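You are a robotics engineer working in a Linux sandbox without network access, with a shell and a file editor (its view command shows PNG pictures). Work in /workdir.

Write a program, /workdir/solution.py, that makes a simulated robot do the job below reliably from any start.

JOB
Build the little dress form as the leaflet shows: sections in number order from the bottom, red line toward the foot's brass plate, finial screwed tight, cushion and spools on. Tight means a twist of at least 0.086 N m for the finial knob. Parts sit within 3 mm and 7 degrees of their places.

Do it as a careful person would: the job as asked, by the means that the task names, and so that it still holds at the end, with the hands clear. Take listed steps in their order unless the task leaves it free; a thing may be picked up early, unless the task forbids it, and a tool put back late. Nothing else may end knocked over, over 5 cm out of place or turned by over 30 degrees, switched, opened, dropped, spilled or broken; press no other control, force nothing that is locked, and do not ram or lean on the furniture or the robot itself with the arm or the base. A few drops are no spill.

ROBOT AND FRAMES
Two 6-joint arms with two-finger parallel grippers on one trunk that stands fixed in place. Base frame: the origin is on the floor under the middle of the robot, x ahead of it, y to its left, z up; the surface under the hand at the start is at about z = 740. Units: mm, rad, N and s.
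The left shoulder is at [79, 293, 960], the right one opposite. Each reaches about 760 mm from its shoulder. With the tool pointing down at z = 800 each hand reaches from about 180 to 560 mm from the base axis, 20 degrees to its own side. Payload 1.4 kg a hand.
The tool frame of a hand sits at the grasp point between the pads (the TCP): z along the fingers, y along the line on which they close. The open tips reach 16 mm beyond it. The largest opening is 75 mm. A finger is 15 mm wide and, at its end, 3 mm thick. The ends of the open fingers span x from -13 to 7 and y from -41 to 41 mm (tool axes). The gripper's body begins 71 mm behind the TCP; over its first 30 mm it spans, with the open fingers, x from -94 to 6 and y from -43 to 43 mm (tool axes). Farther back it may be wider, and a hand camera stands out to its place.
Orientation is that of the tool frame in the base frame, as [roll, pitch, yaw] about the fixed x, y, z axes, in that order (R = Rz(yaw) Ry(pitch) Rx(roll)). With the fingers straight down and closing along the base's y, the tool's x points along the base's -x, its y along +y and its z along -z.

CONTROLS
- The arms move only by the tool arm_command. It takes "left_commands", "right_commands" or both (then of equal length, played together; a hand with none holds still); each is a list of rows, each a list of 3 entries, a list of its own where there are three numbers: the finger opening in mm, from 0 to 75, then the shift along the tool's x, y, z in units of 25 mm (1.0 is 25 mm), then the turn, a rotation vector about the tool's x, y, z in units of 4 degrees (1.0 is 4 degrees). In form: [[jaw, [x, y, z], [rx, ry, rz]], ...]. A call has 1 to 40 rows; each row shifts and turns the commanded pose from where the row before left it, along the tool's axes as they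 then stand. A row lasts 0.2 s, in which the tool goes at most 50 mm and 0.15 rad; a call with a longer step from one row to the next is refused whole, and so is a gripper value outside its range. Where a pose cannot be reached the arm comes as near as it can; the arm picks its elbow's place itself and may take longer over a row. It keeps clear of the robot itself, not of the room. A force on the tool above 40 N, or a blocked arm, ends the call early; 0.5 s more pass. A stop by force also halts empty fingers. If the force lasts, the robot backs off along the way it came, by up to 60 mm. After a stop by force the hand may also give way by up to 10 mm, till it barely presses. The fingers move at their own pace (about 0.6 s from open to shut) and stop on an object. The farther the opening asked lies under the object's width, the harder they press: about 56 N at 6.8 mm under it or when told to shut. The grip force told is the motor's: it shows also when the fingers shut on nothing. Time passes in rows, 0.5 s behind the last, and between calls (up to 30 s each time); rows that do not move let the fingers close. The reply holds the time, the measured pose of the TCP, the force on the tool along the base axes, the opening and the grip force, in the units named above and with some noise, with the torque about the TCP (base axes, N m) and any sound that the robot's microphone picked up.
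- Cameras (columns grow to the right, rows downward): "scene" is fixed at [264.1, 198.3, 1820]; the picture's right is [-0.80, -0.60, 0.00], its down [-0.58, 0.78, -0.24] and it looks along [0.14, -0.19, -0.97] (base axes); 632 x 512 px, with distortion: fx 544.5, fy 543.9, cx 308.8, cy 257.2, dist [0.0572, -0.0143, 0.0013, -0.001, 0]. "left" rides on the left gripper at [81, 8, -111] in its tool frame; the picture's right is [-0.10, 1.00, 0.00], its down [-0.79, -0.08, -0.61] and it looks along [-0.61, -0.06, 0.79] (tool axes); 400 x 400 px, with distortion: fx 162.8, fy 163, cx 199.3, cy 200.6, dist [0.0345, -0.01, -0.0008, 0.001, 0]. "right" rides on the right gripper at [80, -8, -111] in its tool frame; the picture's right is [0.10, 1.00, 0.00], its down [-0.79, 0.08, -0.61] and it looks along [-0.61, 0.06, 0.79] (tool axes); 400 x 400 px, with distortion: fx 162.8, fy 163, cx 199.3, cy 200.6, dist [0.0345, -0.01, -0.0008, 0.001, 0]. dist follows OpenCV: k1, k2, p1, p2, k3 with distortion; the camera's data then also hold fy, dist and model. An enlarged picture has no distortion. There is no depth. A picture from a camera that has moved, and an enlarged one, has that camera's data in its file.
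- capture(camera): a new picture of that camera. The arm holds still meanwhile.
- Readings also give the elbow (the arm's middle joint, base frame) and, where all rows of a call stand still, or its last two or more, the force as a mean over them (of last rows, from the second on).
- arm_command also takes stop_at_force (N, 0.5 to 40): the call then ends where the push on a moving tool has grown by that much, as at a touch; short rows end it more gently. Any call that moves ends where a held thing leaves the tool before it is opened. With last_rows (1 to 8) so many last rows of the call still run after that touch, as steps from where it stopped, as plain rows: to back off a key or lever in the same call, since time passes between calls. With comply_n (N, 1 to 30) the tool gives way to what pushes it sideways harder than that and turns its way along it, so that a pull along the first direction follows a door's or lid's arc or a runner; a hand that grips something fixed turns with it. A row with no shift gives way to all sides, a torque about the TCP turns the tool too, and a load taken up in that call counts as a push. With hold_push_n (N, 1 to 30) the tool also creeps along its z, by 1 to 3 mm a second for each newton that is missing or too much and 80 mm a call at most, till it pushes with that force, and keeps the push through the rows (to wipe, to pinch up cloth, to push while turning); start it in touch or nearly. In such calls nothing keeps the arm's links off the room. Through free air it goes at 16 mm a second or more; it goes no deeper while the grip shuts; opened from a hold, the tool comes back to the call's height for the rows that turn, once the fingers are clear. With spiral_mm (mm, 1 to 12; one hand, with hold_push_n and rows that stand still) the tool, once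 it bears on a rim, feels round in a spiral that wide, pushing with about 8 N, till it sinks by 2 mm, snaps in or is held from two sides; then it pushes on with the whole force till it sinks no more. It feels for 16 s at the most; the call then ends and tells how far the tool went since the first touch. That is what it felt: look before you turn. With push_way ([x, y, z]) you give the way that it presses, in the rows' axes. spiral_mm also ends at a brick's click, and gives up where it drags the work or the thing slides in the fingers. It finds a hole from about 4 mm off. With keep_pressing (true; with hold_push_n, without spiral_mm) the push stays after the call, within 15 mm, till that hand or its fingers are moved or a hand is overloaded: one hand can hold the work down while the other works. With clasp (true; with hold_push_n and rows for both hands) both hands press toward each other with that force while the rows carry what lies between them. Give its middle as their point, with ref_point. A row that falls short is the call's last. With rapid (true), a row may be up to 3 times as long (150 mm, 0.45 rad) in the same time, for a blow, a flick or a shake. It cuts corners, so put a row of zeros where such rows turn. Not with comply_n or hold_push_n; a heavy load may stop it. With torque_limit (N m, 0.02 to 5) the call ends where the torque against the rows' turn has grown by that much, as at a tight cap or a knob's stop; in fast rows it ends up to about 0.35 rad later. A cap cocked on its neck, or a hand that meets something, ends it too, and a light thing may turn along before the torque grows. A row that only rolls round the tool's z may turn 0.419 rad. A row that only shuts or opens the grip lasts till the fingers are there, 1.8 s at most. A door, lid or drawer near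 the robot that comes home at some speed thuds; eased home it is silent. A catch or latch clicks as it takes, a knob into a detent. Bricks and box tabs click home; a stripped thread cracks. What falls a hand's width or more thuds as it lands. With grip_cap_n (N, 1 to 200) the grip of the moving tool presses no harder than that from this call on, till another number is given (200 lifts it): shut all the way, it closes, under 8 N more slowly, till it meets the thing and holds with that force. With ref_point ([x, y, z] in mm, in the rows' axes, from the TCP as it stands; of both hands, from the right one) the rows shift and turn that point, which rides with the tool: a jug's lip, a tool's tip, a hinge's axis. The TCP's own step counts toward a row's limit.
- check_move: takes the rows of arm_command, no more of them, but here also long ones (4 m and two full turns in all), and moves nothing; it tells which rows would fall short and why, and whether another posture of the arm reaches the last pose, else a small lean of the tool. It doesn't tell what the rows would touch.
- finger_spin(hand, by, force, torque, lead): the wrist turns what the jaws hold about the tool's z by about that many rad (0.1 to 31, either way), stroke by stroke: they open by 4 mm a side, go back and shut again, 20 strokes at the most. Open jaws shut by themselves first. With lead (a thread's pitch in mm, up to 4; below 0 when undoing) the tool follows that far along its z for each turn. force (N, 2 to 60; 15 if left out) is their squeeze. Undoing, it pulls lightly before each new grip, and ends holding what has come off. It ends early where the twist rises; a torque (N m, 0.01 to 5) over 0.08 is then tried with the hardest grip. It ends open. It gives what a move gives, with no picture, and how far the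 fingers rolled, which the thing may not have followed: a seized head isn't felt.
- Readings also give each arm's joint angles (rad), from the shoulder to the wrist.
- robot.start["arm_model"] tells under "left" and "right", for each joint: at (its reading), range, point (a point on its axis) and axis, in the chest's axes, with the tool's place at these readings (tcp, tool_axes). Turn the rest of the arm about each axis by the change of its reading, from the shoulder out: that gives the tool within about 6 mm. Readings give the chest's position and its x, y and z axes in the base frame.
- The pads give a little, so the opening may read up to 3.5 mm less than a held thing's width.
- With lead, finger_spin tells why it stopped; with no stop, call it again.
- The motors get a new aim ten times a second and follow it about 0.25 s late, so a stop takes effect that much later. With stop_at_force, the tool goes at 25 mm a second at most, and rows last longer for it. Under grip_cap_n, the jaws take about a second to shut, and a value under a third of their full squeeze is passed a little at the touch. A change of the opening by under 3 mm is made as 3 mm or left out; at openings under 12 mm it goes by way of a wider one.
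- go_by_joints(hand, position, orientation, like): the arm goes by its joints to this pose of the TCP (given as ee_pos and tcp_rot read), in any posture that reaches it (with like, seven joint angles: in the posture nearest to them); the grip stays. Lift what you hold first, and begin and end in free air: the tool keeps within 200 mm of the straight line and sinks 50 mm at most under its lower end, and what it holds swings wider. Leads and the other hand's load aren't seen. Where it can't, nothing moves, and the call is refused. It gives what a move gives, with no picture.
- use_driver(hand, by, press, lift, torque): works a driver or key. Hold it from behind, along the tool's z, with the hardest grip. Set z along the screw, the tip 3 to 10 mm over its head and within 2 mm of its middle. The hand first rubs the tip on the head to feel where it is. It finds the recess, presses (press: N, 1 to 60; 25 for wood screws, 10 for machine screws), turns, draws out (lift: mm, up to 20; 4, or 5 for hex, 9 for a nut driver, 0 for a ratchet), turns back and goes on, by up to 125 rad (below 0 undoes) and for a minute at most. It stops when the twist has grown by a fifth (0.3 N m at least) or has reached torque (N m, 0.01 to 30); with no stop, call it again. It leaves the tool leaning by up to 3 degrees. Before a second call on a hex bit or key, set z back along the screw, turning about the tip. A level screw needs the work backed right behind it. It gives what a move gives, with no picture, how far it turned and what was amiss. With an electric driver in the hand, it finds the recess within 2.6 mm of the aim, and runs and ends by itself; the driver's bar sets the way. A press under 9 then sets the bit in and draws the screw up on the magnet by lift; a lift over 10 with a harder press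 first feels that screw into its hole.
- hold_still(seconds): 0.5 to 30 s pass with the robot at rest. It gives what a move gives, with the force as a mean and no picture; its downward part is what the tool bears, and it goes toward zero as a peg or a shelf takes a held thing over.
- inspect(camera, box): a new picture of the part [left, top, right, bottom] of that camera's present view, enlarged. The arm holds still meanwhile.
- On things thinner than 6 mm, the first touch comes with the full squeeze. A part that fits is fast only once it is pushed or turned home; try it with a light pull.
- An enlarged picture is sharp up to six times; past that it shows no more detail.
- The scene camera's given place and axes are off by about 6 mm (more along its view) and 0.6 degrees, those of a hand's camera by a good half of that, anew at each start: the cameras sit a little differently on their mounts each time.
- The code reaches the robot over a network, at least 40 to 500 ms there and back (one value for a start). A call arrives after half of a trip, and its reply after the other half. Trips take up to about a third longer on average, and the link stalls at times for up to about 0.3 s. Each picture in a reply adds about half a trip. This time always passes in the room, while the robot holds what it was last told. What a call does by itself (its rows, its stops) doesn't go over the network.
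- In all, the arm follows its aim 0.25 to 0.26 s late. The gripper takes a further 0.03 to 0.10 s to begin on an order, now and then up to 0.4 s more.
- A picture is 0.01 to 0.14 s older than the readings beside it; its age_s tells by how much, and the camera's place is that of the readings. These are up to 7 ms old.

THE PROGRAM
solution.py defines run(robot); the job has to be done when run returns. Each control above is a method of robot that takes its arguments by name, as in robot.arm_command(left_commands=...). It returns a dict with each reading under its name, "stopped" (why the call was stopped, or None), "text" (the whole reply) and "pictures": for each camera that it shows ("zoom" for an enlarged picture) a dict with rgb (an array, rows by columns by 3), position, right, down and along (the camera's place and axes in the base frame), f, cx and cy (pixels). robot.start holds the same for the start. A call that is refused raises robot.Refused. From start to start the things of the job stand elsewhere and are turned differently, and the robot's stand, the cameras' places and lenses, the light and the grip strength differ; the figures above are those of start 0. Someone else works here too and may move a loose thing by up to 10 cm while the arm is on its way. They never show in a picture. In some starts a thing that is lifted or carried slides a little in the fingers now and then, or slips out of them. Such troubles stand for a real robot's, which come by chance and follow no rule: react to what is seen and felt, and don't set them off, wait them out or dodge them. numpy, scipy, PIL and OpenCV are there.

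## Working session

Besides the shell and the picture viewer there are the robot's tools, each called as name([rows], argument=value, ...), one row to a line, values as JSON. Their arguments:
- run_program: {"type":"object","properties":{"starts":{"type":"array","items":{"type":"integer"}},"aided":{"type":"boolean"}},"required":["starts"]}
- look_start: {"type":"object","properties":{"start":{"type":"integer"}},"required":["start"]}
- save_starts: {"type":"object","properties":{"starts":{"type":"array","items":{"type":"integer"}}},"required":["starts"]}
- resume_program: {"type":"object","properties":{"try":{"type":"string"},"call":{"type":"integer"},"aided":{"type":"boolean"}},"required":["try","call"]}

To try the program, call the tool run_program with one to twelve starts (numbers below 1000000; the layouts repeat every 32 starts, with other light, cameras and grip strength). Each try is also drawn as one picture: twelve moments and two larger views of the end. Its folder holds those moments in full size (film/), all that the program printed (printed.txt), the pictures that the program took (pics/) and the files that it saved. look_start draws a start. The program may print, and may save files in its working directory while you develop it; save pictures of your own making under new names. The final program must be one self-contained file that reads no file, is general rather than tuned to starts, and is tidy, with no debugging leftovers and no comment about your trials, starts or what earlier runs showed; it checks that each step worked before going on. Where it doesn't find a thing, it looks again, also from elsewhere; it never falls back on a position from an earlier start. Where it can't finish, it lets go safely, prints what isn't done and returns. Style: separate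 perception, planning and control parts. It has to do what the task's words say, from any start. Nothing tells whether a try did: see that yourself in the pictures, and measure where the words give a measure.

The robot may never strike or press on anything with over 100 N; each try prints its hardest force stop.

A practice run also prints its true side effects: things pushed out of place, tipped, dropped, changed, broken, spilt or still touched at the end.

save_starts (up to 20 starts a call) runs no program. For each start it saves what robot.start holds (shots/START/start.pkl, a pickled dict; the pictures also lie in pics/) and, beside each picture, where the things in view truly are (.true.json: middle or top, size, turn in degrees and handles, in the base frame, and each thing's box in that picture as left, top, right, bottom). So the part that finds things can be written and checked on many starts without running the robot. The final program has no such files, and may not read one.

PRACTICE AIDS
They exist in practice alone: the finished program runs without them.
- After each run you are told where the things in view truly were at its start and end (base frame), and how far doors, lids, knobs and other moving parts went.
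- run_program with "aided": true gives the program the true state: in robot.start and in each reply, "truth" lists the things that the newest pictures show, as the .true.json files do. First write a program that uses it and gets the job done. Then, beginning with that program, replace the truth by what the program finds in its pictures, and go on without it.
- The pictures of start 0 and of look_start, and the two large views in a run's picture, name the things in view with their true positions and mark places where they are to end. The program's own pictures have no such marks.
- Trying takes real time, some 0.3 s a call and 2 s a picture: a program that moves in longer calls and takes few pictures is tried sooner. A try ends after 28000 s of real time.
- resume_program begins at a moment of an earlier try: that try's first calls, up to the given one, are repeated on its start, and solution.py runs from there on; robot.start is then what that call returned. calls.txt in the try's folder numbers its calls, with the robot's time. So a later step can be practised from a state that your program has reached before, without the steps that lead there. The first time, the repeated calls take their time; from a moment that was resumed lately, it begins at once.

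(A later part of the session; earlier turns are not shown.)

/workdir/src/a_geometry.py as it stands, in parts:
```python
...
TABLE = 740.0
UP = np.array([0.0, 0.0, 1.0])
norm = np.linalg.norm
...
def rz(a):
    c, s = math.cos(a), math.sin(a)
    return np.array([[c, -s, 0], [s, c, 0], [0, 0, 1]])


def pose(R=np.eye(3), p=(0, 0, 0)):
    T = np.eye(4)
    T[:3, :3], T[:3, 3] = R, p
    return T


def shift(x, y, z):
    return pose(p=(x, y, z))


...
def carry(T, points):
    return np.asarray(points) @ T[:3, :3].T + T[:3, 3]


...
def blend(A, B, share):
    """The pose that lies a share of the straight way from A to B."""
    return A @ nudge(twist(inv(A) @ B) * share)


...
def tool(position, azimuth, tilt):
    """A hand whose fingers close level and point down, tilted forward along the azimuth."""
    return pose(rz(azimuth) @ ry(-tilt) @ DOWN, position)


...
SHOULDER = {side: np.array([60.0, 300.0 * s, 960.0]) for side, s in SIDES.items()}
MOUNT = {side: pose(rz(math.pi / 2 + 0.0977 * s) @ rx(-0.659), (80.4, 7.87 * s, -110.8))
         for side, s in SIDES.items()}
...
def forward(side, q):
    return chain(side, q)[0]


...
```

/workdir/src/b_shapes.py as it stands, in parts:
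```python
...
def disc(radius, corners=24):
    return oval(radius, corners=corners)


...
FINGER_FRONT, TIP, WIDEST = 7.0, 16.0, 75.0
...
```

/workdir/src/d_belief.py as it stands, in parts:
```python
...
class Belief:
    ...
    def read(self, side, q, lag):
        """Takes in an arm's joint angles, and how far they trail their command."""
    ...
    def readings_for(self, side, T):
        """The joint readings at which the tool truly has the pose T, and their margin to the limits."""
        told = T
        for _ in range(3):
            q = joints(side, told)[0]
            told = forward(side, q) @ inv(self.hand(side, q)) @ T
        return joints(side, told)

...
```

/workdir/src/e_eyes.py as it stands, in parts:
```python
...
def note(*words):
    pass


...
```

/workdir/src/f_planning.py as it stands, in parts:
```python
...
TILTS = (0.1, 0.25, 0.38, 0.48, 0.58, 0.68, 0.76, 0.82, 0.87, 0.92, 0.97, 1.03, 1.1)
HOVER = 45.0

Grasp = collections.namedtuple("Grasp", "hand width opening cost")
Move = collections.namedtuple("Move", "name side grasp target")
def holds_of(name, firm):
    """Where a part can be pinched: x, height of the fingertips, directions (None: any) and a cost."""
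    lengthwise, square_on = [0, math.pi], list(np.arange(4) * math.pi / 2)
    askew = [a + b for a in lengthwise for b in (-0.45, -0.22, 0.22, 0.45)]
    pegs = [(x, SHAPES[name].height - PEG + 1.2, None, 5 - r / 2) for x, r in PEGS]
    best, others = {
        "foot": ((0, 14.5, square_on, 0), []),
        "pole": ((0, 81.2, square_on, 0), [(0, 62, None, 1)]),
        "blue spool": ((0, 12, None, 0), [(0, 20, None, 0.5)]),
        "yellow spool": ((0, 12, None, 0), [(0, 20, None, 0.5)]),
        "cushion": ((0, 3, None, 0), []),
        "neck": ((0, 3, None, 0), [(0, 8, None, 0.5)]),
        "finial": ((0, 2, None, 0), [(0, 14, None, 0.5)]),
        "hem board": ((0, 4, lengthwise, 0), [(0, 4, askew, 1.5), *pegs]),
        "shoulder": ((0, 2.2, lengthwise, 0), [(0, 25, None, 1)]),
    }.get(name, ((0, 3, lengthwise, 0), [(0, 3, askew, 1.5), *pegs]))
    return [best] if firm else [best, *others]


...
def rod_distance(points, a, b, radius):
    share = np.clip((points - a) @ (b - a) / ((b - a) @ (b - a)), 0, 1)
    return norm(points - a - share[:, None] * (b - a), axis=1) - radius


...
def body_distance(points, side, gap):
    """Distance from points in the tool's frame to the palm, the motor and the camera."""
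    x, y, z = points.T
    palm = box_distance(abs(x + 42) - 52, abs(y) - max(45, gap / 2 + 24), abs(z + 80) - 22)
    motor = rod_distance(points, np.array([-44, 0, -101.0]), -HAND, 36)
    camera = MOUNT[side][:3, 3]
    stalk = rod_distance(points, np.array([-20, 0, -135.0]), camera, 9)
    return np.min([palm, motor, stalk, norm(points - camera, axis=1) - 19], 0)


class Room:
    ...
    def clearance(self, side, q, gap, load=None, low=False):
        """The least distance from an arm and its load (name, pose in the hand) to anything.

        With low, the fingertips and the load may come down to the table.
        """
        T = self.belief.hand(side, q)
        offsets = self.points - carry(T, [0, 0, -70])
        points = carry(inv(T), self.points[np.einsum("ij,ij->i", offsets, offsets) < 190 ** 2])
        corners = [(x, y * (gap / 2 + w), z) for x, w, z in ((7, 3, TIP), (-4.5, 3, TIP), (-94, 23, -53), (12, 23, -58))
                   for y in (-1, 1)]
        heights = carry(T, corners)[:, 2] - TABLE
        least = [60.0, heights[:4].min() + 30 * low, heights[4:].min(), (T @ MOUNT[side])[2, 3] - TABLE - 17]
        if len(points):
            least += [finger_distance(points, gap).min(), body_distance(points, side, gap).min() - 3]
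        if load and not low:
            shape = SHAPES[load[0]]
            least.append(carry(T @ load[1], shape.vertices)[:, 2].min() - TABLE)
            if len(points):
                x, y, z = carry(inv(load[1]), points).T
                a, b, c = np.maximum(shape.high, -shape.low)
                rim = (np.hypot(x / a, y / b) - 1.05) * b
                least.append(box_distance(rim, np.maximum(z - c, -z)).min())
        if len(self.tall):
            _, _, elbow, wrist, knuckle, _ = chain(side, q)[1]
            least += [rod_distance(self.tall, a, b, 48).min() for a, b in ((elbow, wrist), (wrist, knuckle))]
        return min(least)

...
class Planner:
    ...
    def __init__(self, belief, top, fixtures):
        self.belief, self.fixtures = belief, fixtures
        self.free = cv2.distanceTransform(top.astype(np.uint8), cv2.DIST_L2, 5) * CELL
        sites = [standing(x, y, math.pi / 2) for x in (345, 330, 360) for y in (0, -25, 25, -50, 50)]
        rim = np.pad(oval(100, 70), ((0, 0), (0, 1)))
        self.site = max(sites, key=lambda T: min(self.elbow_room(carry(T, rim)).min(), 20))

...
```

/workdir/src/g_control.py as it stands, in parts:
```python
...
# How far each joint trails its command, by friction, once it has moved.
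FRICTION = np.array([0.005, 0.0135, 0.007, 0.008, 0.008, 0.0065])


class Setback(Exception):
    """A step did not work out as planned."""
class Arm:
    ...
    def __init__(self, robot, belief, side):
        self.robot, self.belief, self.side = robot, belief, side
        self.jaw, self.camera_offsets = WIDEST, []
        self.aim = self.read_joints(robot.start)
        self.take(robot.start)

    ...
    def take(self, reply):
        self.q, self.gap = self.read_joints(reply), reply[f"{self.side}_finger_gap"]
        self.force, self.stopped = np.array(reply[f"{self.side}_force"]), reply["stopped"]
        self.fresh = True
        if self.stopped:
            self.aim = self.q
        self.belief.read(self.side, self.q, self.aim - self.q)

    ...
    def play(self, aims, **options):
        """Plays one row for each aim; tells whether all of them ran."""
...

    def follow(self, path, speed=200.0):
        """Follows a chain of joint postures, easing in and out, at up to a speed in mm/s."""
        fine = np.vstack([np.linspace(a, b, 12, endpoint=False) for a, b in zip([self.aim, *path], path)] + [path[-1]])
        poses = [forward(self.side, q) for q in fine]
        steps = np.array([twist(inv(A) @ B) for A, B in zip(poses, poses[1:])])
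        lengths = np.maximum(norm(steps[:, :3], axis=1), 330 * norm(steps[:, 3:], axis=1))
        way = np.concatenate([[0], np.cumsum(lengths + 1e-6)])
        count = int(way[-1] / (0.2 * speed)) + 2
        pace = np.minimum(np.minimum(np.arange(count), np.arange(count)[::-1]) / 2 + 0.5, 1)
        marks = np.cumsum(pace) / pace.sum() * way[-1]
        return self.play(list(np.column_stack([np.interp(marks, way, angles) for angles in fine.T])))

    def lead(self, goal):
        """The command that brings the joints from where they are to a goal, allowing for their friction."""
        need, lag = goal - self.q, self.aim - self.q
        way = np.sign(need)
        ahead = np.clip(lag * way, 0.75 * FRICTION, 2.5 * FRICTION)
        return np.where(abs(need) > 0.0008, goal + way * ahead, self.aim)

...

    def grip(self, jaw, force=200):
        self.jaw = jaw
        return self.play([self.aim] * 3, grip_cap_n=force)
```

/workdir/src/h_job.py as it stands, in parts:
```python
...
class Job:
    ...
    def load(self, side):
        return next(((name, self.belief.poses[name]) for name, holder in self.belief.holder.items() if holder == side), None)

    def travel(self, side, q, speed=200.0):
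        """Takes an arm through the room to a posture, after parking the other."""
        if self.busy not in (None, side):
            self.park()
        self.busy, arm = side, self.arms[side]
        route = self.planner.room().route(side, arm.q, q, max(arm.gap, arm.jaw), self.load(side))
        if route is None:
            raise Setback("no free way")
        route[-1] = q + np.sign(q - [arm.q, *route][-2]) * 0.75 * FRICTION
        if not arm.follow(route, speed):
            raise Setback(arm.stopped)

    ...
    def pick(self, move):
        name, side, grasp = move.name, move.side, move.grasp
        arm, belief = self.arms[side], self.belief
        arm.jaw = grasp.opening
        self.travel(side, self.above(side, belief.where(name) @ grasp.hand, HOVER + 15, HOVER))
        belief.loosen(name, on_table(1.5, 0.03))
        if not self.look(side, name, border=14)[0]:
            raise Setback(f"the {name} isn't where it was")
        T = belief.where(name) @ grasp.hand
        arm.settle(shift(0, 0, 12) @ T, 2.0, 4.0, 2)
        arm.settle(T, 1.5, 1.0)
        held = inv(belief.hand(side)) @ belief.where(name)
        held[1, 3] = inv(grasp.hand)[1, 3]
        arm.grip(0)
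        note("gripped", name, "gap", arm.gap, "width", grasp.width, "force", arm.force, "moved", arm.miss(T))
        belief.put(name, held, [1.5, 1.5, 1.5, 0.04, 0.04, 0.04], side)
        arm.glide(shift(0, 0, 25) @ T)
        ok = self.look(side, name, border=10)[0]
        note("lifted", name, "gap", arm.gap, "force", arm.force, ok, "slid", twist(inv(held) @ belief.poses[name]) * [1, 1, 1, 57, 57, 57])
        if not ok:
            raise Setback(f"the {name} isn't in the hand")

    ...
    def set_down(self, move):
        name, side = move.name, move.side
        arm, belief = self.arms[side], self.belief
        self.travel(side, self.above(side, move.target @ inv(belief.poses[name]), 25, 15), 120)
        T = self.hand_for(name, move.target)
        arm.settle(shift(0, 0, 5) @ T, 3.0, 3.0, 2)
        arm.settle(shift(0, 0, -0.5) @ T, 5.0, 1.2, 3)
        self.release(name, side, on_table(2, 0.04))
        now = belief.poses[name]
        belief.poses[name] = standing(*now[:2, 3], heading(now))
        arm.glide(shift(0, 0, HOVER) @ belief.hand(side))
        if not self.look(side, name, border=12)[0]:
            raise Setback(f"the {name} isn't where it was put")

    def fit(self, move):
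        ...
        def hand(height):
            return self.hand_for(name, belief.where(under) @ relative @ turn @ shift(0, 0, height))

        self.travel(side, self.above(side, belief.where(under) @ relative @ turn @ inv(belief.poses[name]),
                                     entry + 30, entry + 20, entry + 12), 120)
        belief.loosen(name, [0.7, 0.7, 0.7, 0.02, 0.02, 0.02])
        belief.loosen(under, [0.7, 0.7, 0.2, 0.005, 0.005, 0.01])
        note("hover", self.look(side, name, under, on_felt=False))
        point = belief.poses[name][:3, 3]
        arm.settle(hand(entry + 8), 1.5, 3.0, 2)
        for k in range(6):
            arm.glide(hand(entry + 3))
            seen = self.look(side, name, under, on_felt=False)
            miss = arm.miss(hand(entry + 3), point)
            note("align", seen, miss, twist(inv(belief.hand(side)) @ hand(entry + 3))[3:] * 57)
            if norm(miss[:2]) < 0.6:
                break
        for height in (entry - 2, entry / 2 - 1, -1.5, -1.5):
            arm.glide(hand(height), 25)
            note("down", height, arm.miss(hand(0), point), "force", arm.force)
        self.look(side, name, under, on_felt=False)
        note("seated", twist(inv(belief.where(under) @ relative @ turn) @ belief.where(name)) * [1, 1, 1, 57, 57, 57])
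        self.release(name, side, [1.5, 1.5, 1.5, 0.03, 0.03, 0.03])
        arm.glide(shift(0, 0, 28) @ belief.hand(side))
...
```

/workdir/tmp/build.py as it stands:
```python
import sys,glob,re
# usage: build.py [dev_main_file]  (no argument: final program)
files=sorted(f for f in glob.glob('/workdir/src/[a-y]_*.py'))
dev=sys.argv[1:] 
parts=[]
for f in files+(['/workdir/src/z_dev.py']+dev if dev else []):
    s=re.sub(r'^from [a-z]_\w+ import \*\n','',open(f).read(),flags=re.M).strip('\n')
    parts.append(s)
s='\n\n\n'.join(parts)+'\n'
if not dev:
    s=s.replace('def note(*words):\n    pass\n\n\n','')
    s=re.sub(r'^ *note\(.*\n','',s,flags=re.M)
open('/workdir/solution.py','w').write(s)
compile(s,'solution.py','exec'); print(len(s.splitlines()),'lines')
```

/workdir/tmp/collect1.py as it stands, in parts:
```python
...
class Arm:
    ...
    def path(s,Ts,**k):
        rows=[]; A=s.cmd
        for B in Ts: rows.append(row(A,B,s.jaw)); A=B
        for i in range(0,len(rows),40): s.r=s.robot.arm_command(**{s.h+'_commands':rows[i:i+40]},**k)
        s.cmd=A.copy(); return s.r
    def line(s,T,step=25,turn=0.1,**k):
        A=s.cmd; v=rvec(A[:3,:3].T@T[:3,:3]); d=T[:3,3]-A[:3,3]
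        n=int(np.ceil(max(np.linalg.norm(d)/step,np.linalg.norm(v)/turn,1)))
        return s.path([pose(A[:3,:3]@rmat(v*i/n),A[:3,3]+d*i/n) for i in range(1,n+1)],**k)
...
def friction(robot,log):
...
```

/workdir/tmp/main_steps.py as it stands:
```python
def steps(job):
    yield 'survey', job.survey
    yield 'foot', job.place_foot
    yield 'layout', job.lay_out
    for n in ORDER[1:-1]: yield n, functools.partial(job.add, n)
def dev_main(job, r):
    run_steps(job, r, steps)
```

```bash
cd /workdir; cat > tmp/plotf.py <<'E'
import pickle,numpy as np,cv2,sys
np.set_printoptions(precision=1,suppress=True,linewidth=200)
im=np.full((640,1800,3),255,np.uint8)
for row,f in enumerate(sys.argv[1:]):
    q0,D=pickle.load(open(f,'rb'))
    for t,a,qj,q,_ in D[:3]: print(t,(a-q)*1e3,(a-qj)*1e3)
    S=[d for d in D if d[0]=='stair']
    for j in range(6):
        o=np.array([150+300*j,160+320*row])
        P=np.array([[(d[1][j]-q0[j])*1e3*3.3,-(d[3][j]-q0[j])*1e3*3.3] for d in S])+o
        for v in range(-40,41,10):
            cv2.line(im,tuple((o+[v*3.3,-140]).astype(int)),tuple((o+[v*3.3,140]).astype(int)),(225,225,225)); cv2.line(im,tuple((o+[-140,v*3.3]).astype(int)),tuple((o+[140,v*3.3]).astype(int)),(225,225,225))
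        cv2.line(im,tuple(o+[-132,132]),tuple(o+[132,-132]),(160,160,160))
        cv2.polylines(im,[P.astype(np.int32)],False,(200,0,0),1,cv2.LINE_AA)
        for p in P: cv2.circle(im,tuple(p.astype(int)),2,(200,0,0),-1)
        for tag,col in(('dither',(0,0,255)),('fast',(0,160,0))):
            for d in D:
                if d[0]==tag: cv2.circle(im,tuple((o+[(d[1][j]-q0[j])*1e3*3.3,-(d[3][j]-q0[j])*1e3*3.3]).astype(int)),3,col,-1)
    for tag in('dither','fast'):
        E=np.array([(d[1]-d[3])*1e3 for d in D if d[0]==tag]); print(tag,'mean',E.mean(0),'sd',E.std(0))
cv2.imwrite('tmp/f.png',im)
E
python3 tmp/plotf.py runs/013_start4/fric.pkl runs/013_start1/fric.pkl
```

```text
go [ 3.6  7.4 -6.2 -7.3  8.7  2.1] [ 3.2  6.2 -4.5 -8.7  8.1  4.3]
hold [ 3.8  6.6 -4.  -8.2  9.   2.6] [ 3.2  6.2 -2.5 -8.7  8.1  4.3]
hold [ 3.6  6.5 -3.1 -8.5  8.9  2.5] [ 3.2  6.2 -2.5 -8.7  8.1  2.3]
dither mean [-1.6 -4.2  3.2 -2.8 -0.9 -2.6] sd [1.1 1.9 3.2 2.5 1.3 1.5]
fast mean [-0.8 -5.2  2.  -1.9  0.1 -1.9] sd [0.7 2.  2.4 3.1 1.2 2.3]
go [ 3.7 10.2 -4.9 -8.2 11.5 10.7] [ 3.2 11.2 -6.5 -6.7 10.1  9.3]
hold [ 3.6 10.1 -5.6 -7.3 11.5 10.6] [ 3.2 10.2 -6.5 -6.7 10.1  9.3]
hold [ 3.6 10.  -5.6 -6.9 11.4 10.7] [ 3.2 10.2 -6.5 -6.7 10.1  9.3]
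dither mean [ 0.3 -4.1  3.6 -3.   1.4  0.8] sd [0.8 1.4 2.8 2.3 2.2 1.7]
fast mean [-0.1 -5.1  3.2 -3.6  2.2  0.7] sd [0.8 1.7 1.2 2.7 1.4 0.8]
```

View /workdir/tmp/f.png

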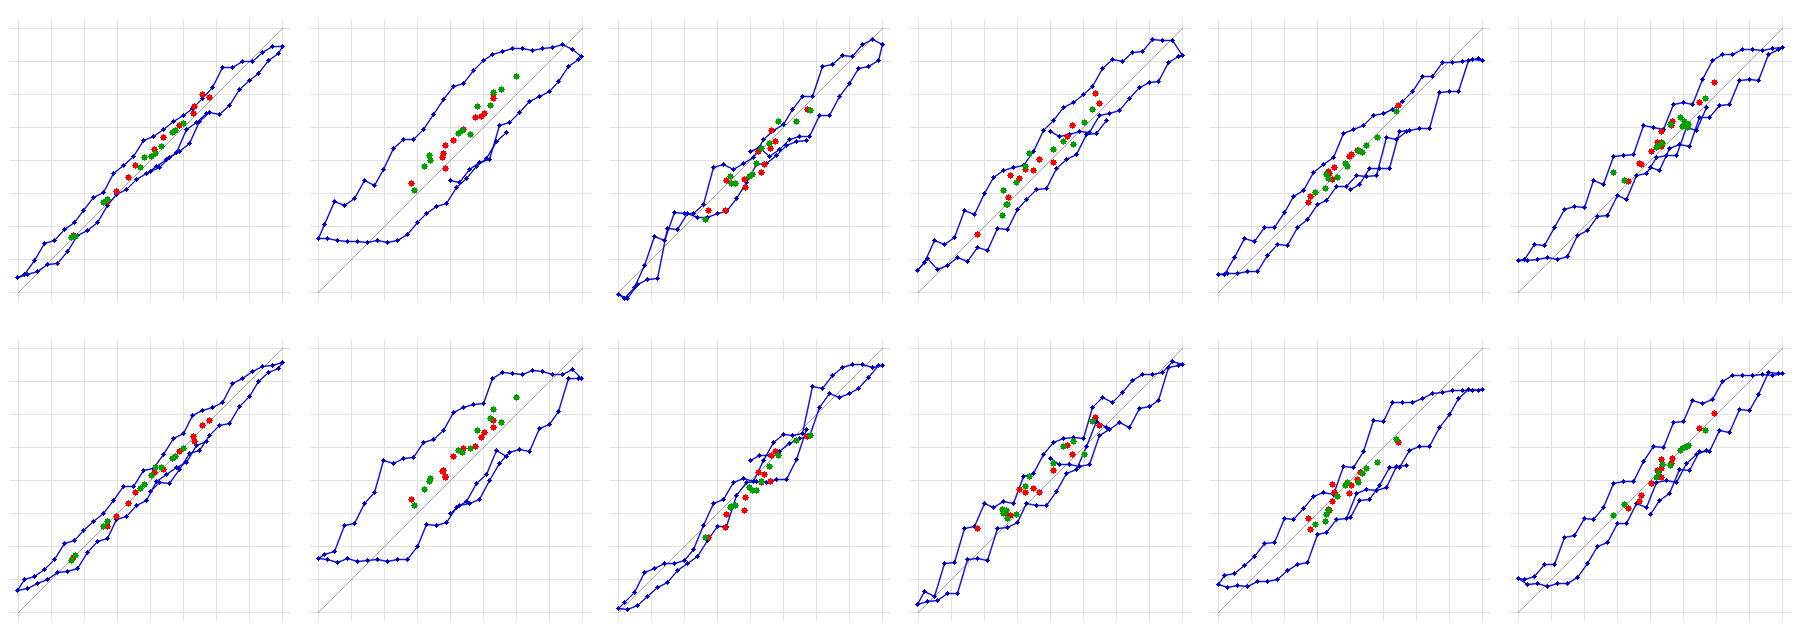

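```bash
cd /workdir; python3 - <<'E'
import pickle,sys,numpy as np
sys.path.insert(0,'src')
from a_geometry import *
np.set_printoptions(precision=1,suppress=True,linewidth=200,formatter={'float':'{:5.1f}'.format})
for f in ('runs/013_start4/fric.pkl','runs/013_start1/fric.pkl'):
    q0,D=pickle.load(open(f,'rb'))
    for tag in('dither','fast'):
        E=np.array([forward('right',d[1])[:3,3]-forward('right',d[3])[:3,3] for d in D if d[0]==tag])@rz(q0[0]); print(tag,'mean',E.mean(0),'sd',E.std(0))
    d=np.array([(x[3]-x[2])*1e3 for x in D]); print('pic-joint', d.mean(0), d.std(0))
    E=np.array([forward('right',d[2])[:3,3]-forward('right',d[3])[:3,3] for d in D])@rz(q0[0]); print('cart',E.std(0))
for d in D[3:45]: print((d[1]-q0)[0].round(3)*1e3, (d[2]-q0)*1e3,(d[3]-q0)*1e3)
E
```

```text
dither mean [ -0.2  -0.6   0.8] sd [  0.6   0.5   0.8]
fast mean [ -0.0  -0.4   1.5] sd [  0.9   0.3   0.5]
pic-joint [ -0.3   0.2  -0.0   0.1  -0.1   1.4] [  0.7   0.7   0.9   0.8   0.7   0.8]
cart [  0.2   0.3   0.3]
dither mean [ -0.1  -0.1   0.7] sd [  0.4   0.3   0.5]
fast mean [  0.2  -0.4   1.3] sd [  0.5   0.4   0.6]
pic-joint [ -0.4  -0.1   0.2  -0.1  -1.1  -1.2] [  1.0   1.0   0.9   1.1   0.7   0.8]
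cart [  0.3   0.4   0.4]
0.0 [ -2.2 -10.2   6.5   6.7 -10.1  -9.3] [ -3.4 -10.2   6.1   6.5 -11.3 -10.4]
3.0 [ -0.2  -6.2   6.5   5.7  -5.1  -4.3] [ -0.7  -7.6   7.3   4.7  -6.1  -6.1]
6.0 [ -0.2  -6.2   6.5   5.7  -5.1  -2.3] [ -1.0  -7.3   7.4   4.5  -6.0  -4.1]
9.0 [  3.8  -4.2   6.5   5.7  -1.1   4.7] [  3.1  -5.8   8.5   4.1  -1.8   3.0]
12.0 [  8.8  -1.2   9.5   3.7   4.9   4.7] [  8.0  -0.1  10.9   4.7   3.8   3.0]
15.0 [  8.8   5.8  11.5  13.7   4.9   9.7] [  8.9   4.9  12.4  13.5   3.9   8.6]
18.0 [ 13.8   9.8  11.5  17.7  10.9  11.7] [ 13.4   8.2  13.3  15.3   9.0   8.6]
21.0 [ 15.8   9.8  21.5  17.7  10.9  14.7] [ 16.4   9.1  22.0  17.3  10.3  14.9]
24.0 [ 17.8   9.8  25.5  17.7  10.9  14.7] [ 17.3   8.6  26.3  16.0  10.1  14.5]
27.0 [ 22.8  14.8  25.5  20.7  17.9  21.7] [ 22.2  15.5  25.0  21.8  15.9  21.2]
30.0 [ 25.8  17.8  25.5  22.7  20.9  21.7] [ 25.2  16.7  26.2  22.4  19.8  21.0]
33.0 [ 25.8  19.8  27.5  24.7  22.9  26.7] [ 29.8  20.7  27.8  24.1  24.8  25.8]
36.0 [ 32.8  30.8  30.5  34.7  27.9  33.7] [ 32.5  30.7  31.0  34.2  27.3  32.5]
39.0 [ 34.8  30.8  34.5  34.7  27.9  33.7] [ 33.7  30.8  34.7  34.6  27.2  32.3]
40.0 [ 36.8  30.8  34.5  34.7  27.9  33.7] [ 35.8  30.8  34.7  35.0  27.5  32.2]
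37.0 [ 32.8  31.8  34.5  36.7  27.9  31.7] [ 34.6  33.6  34.2  36.0  27.1  31.5]
34.0 [ 34.8  31.8  34.5  33.7  27.9  31.7] [ 34.3  32.0  35.1  32.4  27.1  31.9]
31.0 [ 32.8  33.8  34.5  33.7  27.9  31.7] [ 32.8  32.1  35.1  32.1  27.0  31.7]
28.0 [ 31.8  31.8  32.5  33.7  27.9  31.7] [ 30.8  32.7  33.9  32.1  26.6  31.5]
25.0 [ 29.8  33.8  32.5  29.7  25.9  31.7] [ 29.4  33.2  31.8  30.2  26.1  31.5]
22.0 [ 24.8  31.8  27.5  26.7  24.9  31.7] [ 23.3  32.1  27.7  26.6  24.7  29.8]
19.0 [ 22.8  31.8  27.5  24.7  24.9  25.7] [ 22.1  32.3  28.2  23.6  23.5  24.3]
16.0 [ 22.8  31.8  14.5  24.7  24.9  25.7] [ 21.0  32.6  14.0  25.0  23.6  23.2]
13.0 [ 18.8  31.8  13.5  20.7  24.9  25.7] [ 19.4  30.6  13.6  21.9  23.5  24.2]
10.0 [ 17.8  26.8  13.5  17.7  20.9  18.7] [ 14.1  23.2  13.8  12.6  17.9  17.8]
7.0 [ 13.8  23.8   9.5  13.7  18.9  18.7] [ 12.6  22.8  11.4  13.0  17.9  17.4]
4.0 [  8.8  23.8   6.5  13.7  10.9  11.7] [  7.9  22.0   5.8  12.5   8.7   9.9]
1.0 [  3.8  19.8  -0.5  10.7   3.9  11.7] [  3.4  20.4  -0.5  11.2   3.7  10.3]
-2.0 [  3.8  16.8  -0.5   8.7   4.9   7.7] [  2.8  15.1   0.3   7.8   4.1   5.7]
-5.0 [ -2.2  12.8  -2.5   1.7  -3.1   0.7] [ -1.8  12.4  -0.6   2.0  -4.3  -0.3]
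-8.0 [ -2.2  12.8  -7.5   1.7  -3.1   0.7] [ -1.9  11.3  -5.8   1.2  -3.7  -0.6]
-11.0 [ -5.2   5.8  -7.5  -7.3  -3.1   0.7] [ -6.2   7.0  -7.2  -7.3  -4.9  -0.9]
-14.0 [ -9.2   7.8 -14.5  -7.3  -7.1  -6.3] [-10.2   6.4 -13.7  -6.5  -8.7  -8.3]
-17.0 [-10.2   5.8 -23.5  -7.3 -10.1  -9.3] [-12.5   5.0 -21.1  -8.2 -12.0 -12.0]
-20.0 [-14.2   5.8 -25.5  -7.3 -10.1  -9.3] [-15.3   5.8 -24.3  -7.2 -11.6 -11.7]
-23.0 [-17.2  -4.2 -23.5 -15.3 -17.1 -15.3] [-18.2  -3.8 -25.3 -14.1 -19.0 -16.8]
-26.0 [-19.2  -6.2 -25.5 -15.3 -17.1 -16.3] [-19.2  -7.0 -25.2 -14.6 -19.2 -17.4]
-29.0 [-22.2 -11.2 -26.5 -24.3 -22.1 -23.3] [-24.0 -13.1 -26.8 -25.0 -23.2 -25.6]
-32.0 [-28.2 -13.2 -28.5 -26.3 -26.1 -25.3] [-27.2 -13.8 -27.9 -25.3 -25.9 -25.5]
-35.0 [-28.2 -22.2 -33.5 -36.3 -28.1 -29.3] [-29.1 -21.6 -34.2 -35.2 -28.4 -29.2]
-38.0 [-29.2 -22.2 -39.5 -33.3 -28.1 -29.3] [-30.0 -22.5 -37.1 -33.7 -28.8 -30.1]
-40.0 [-33.2 -24.2 -39.5 -38.3 -31.1 -29.3] [-33.6 -23.9 -39.1 -37.8 -31.6 -29.8]
```

```bash
cd /workdir; python3 - <<'E'
s=open('src/g_control.py').read()
s=s.replace('''FRICTION = np.array([0.005, 0.0135, 0.007, 0.008, 0.008, 0.0065])
''','''FRICTION = np.array([0.0045, 0.014, 0.007, 0.007, 0.0075, 0.0065])
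# A swing of the joints that overcomes their friction and hardly shifts the tool.
SWING = np.array([0.005, 0.0135, -0.0105, 0.008, 0.008, 0.0065])
''')
s=s.replace('''        self.jaw, self.camera_offsets = WIDEST, []
''','''        self.jaw, self.camera_offsets, self.bias = WIDEST, [], np.array([0, -0.0045, 0.002, -0.002, 0, 0])
''')
s=s.replace('''        self.fresh = True
        if self.stopped:''','''        self.fresh = True
        if f"{self.side} hand out of reach" in reply["text"]:
            self.stopped = "a pose is out of reach"
        if self.stopped:''')
a=s.index('    def lead(self'); b=s.index('    def grip(')
s=s[:a]+'''    def line(self, T):
        """Joint readings along the straight way to a true tool pose."""
        now = self.belief.hand(self.side)
        count = int(norm(T[:3, 3] - now[:3, 3]) / 15) + 1
        path = [self.belief.readings_for(self.side, blend(now, T, (k + 1) / count)) for k in range(count)]
        if path[-1][1] < 0:
            raise Setback("a pose is out of reach")
        return np.array([q for q, _ in path])

    def glide(self, T, speed=60.0):
        """Takes the tool straight to a true pose, leading the joints by their friction."""
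        path = self.line(T)
        lead = np.clip((path[-1] - self.q) / 0.004, -1, 1) * FRICTION
        return self.play(self.paced(path + self.bias + lead, speed))

    def miss(self, T, point=(0, 0, 0)):
        """How far a point that rides on the tool is from where a tool pose would have it."""
        return carry(T, point) - carry(self.belief.hand(self.side), point)

    def ease(self, T, speed=60.0):
        """Goes straight to a pose and swings out there, which leaves the joints free of their friction."""
        path = self.line(T)
        centre = path[-1] + self.bias
        swings = [centre + size * (-1) ** k * SWING for k, size in enumerate(np.linspace(1.9, 0.5, 8)) for _ in range(2)]
        approach = self.paced(path + self.bias, speed) if norm(self.miss(T)) > 4 else []
        done = self.play(approach + swings + [centre])
        if done:
            self.bias = self.bias + 0.6 * np.clip(path[-1] - self.q, -0.02, 0.02)
        return done

    def settle(self, T, across, along, tries=3):
        """Eases to a pose till it is met sideways and in height."""
        for _ in range(tries):
            if not self.ease(T):
                return False
            miss = self.miss(T)
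            note("settle", miss, self.bias * 1000)
            if norm(miss[:2]) < across and abs(miss[2]) < along:
                break
        return True

'''+s[b:]
s=s.replace('''    def follow(self, path, speed=200.0):
        """Follows a chain of joint postures, easing in and out, at up to a speed in mm/s."""''','''    def paced(self, path, speed):
        """Aims that follow a chain of joint postures, easing in and out, at up to a speed in mm/s."""''')
s=s.replace('''        return self.play(list(np.column_stack([np.interp(marks, way, angles) for angles in fine.T])))
''','''        return list(np.column_stack([np.interp(marks, way, angles) for angles in fine.T]))

    def follow(self, path, speed=200.0):
        return self.play(self.paced(path, speed))
''')
s=s.replace("self.belief.read(self.side, self.q, self.aim - self.q)","self.belief.read(self.side, self.q, self.aim - self.bias - self.q)")
open('src/g_control.py','w').write(s)

s=open('src/f_planning.py').read()
s=s.replace("""    askew = [a + b for a in lengthwise for b in (-0.45, -0.22, 0.22, 0.45)]
""","").replace("[(0, 4, askew, 1.5), *pegs]","pegs").replace("[(0, 3, askew, 1.5), *pegs]","pegs")
s=s.replace('''    camera = MOUNT[side][:3, 3]
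    stalk = rod_distance(points, np.array([-20, 0, -135.0]), camera, 9)
    return np.min([palm, motor, stalk, norm(points - camera, axis=1) - 19], 0)
''','''    camera = carry(MOUNT[side], CAMERA_BODY)
    stalk = rod_distance(points, np.array([-20, 0, -135.0]), camera, 9)
    return np.min([palm, motor, stalk, norm(points - camera, axis=1) - CAMERA_RADIUS], 0)


def own_body():
    """Points on the bench that the arms stand on, and on their columns."""
    across = np.arange(-520, 520, 9)
    bench = [(163, y, z) for y in across for z in range(760, 857, 9)] + [(x, y, 857) for y in across for x in range(64, 164, 9)]
    return np.vstack([bench] + [np.pad(disc(60), ((0, 0), (0, 1))) + shoulder + UP * z
                                for shoulder in SHOULDER.values() for z in range(-100, 50, 12)])
''')
s=s.replace("(T @ MOUNT[side])[2, 3] - TABLE - 17]","carry(T @ MOUNT[side], CAMERA_BODY)[2] - TABLE - CAMERA_RADIUS]")
s=s.replace("HOVER = 45.0\n","HOVER = 45.0\nCAMERA_BODY, CAMERA_RADIUS = (0, 0, -6), 21.0\n")
s=s.replace("self.belief, self.fixtures = belief, fixtures\n        self.free","self.belief, self.fixtures = belief, np.vstack([fixtures, own_body()])\n        self.free")
open('src/f_planning.py','w').write(s)

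s=open('src/h_job.py').read()
s=s.replace("route[-1] = q + np.sign(q - [arm.q, *route][-2]) * 0.75 * FRICTION","route[-1] = q + arm.bias + np.sign(q - [arm.q, *route][-2]) * FRICTION")
s=s.replace("""        arm.settle(shift(0, 0, 12) @ T, 2.0, 4.0, 2)
        arm.settle(T, 1.5, 1.0)
""","""        arm.settle(shift(0, 0, 22) @ T, 2.0, 2.0)
        arm.glide(T)
        note("at", arm.miss(T))
        if norm(arm.miss(T)) > 1.5:
            arm.settle(T, 1.5, 1.0)
""")
s=s.replace("""        arm.settle(shift(0, 0, 5) @ T, 3.0, 3.0, 2)
        arm.settle(shift(0, 0, -0.5) @ T, 5.0, 1.2, 3)
""","""        arm.settle(shift(0, 0, 10) @ T, 3.0, 2.0, 2)
        arm.glide(shift(0, 0, -1.5) @ T, 30)
        note("down", arm.miss(T), arm.force)
""")
s=s.replace("""        arm.settle(hand(entry + 8), 1.5, 3.0, 2)
        for k in range(6):
            arm.glide(hand(entry + 3))
""","""        for k in range(6):
            arm.ease(hand(entry + 6))
""").replace("miss = arm.miss(hand(entry + 3), point)","miss = arm.miss(hand(entry + 6), point)").replace("if norm(miss[:2]) < 0.6:","if norm(miss[:2]) < 0.7:")
open('src/h_job.py','w').write(s)
E
python3 tmp/build.py tmp/main_steps.py
```

```text
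1713 lines
```

run_program(starts=[0,4], aided=true)

```text
start 0: the program ran to its end; ended at 1165 s after 545 calls; force stops 0; side effects: form shoulder is still touched; picture: runs/014_start0/film.png
truly, at the start (base frame, mm): iron foot middle [544.0, 72.0, 763.0], turned -90.0 degrees; pin cushion ring middle [523.0, 288.0, 750.0], turned -89.0 degrees; turned pole middle [451.0, 446.0, 786.0], turned 109.0 degrees; hem board middle [398.0, 20.0, 753.0], turned -178.0 degrees; hem section middle [514.0, -302.0, 754.0], turned -16.0 degrees; hip section middle [393.0, 153.0, 754.0], turned -154.0 degrees; seat section middle [400.0, -126.0, 755.0], turned -91.0 degrees; belly section middle [528.0, 429.0, 754.0], turned 45.0 degrees; waist section middle [370.0, -339.0, 754.0], turned 126.0 degrees; rib section middle [411.0, 285.0, 754.0], turned -62.0 degrees; bust section middle [666.0, -321.0, 754.0], turned 105.0 degrees; shoulder section middle [494.0, -173.0, 763.0], turned 70.0 degrees; neck piece middle [331.0, -183.0, 749.0], turned -70.0 degrees; short thread spool middle [404.0, -207.0, 756.0], turned -54.0 degrees; short thread spool middle [632.0, -236.0, 756.0], turned -86.0 degrees; finial knob middle [635.0, -25.0, 754.0], turned -107.0 degrees
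truly, at the end (base frame, mm): iron foot middle [357.0, -17.0, 763.0], turned -90.0 degrees; pin cushion ring middle [358.0, -18.0, 762.0], turned -167.0 degrees; hem board middle [359.0, -17.0, 847.0], turned -88.0 degrees; hem section middle [360.0, -17.0, 866.0], turned -88.0 degrees; hip section middle [360.0, -17.0, 887.0], turned -89.0 degrees; seat section middle [360.0, -17.0, 908.0], turned -88.0 degrees; belly section middle [358.0, -17.0, 929.0], turned -89.0 degrees; waist section middle [357.0, -17.0, 950.0], turned -89.0 degrees; bust section middle [354.0, -17.0, 992.0], turned -89.0 degrees; shoulder section middle [559.0, -181.0, 783.0], turned 153.0 degrees; neck piece middle [331.0, -183.0, 749.0], turned -70.0 degrees; short thread spool middle [358.0, 45.0, 768.0], turned 10.0 degrees; short thread spool middle [357.0, -80.0, 768.0], turned -30.0 degrees; finial knob middle [635.0, -25.0, 754.0], turned -107.0 degrees; pearl middle [438.0, 547.0, 750.0], turned -90.0 degrees; pearl middle [513.0, 555.0, 750.0], turned -90.0 degrees
Traceback (most recent call last):
  File "solution.py", line 1671, in run
    dev_main(job, r)
    ~~~~~~~~^^^^^^^^
  File "solution.py", line 1713, in dev_main
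    run_steps(job, r, steps)
    ~~~~~~~~~^^^^^^^^^^^^^^^
  File "solution.py", line 1702, in run_steps
    note('=====', tag); fn()
                        ~~^^
  File "solution.py", line 1590, in add
    self.fit(move)
    ~~~~~~~~^^^^^^
  File "solution.py", line 1541, in fit
    self.travel(side, self.above(side, belief.where(under) @ relative @ turn @ inv(belief.poses[name]),
                      ~~~~~~~~~~^^^^^^^^^^^^^^^^^^^^^^^^^^^^^^^^^^^^^^^^^^^^^^^^^^^^^^^^^^^^^^^^^^^^^^^
  File "solution.py", line 1468, in above
    raise Setback("a pose is out of reach")
<run_path>.Setback: a pose is out of reach

start 4: the program ran to its end; ended at 174 s after 117 calls; force stops 0; side effects: none; picture: runs/014_start4/film.png
truly, at the start (base frame, mm): iron foot middle [496.0, -53.0, 763.0], turned -90.0 degrees; pin cushion ring middle [607.0, 116.0, 750.0], turned 28.0 degrees; turned pole middle [281.0, 185.0, 786.0], turned 132.0 degrees; hem board middle [360.0, -90.0, 753.0], turned 150.0 degrees; hem section middle [318.0, -449.0, 754.0], turned -45.0 degrees; hip section middle [272.0, 112.0, 754.0], turned -10.0 degrees; seat section middle [341.0, -322.0, 755.0], turned 10.0 degrees; belly section middle [426.0, 251.0, 754.0], turned -43.0 degrees; waist section middle [263.0, -53.0, 754.0], turned -100.0 degrees; rib section middle [311.0, 263.0, 754.0], turned -80.0 degrees; bust section middle [451.0, -262.0, 754.0], turned -125.0 degrees; shoulder section middle [497.0, 105.0, 763.0], turned -40.0 degrees; neck piece middle [631.0, -250.0, 749.0], turned 51.0 degrees; short thread spool middle [438.0, -373.0, 756.0], turned -44.0 degrees; short thread spool middle [569.0, -437.0, 756.0], turned 176.0 degrees; finial knob middle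 [330.0, -237.0, 754.0], turned -110.0 degrees
truly, at the end (base frame, mm): iron foot middle [496.0, -53.0, 763.0], turned -90.0 degrees; pin cushion ring middle [607.0, 116.0, 750.0], turned 28.0 degrees; turned pole middle [281.0, 185.0, 786.0], turned 132.0 degrees; hem board middle [443.0, 379.0, 753.0], turned -168.0 degrees; hem section middle [318.0, -449.0, 754.0], turned -45.0 degrees; hip section middle [561.0, 319.0, 754.0], turned 142.0 degrees; seat section middle [341.0, -322.0, 755.0], turned 10.0 degrees; belly section middle [426.0, 251.0, 754.0], turned -43.0 degrees; waist section middle [441.0, -484.0, 755.0], turned 53.0 degrees; rib section middle [311.0, 263.0, 754.0], turned -80.0 degrees; bust section middle [451.0, -262.0, 754.0], turned -125.0 degrees; shoulder section middle [497.0, 105.0, 763.0], turned -40.0 degrees; neck piece middle [631.0, -250.0, 749.0], turned 51.0 degrees; short thread spool middle [438.0, -373.0, 756.0], turned -44.0 degrees; short thread spool middle [569.0, -437.0, 756.0], turned 176.0 degrees; finial knob middle [330.0, -237.0, 754.0], turned -110.0 degrees
Traceback (most recent call last):
  File "solution.py", line 1671, in run
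    dev_main(job, r)
    ~~~~~~~~^^^^^^^^
  File "solution.py", line 1713, in dev_main
    run_steps(job, r, steps)
    ~~~~~~~~~^^^^^^^^^^^^^^^
  File "solution.py", line 1702, in run_steps
    note('=====', tag); fn()
                        ~~^^
  File "solution.py", line 1573, in place_foot
    if self.planner.in_the_way(name):
       ~~~~~~~~~~~~~~~~~~~~~~~^^^^^^
  File "solution.py", line 1207, in in_the_way
    x, y, _ = carry(inv(self.site) @ self.belief.where(name), SHAPES[name].vertices).T
                                     ~~~~~~~~~~~~~~~~~^^^^^^
  File "solution.py", line 697, in where
    return self.hand(self.holder[name]) @ self.poses[name] if name in self.holder else self.poses[name]
                                                                                       ~~~~~~~~~~^^^^^^
KeyError: 'neck'
```

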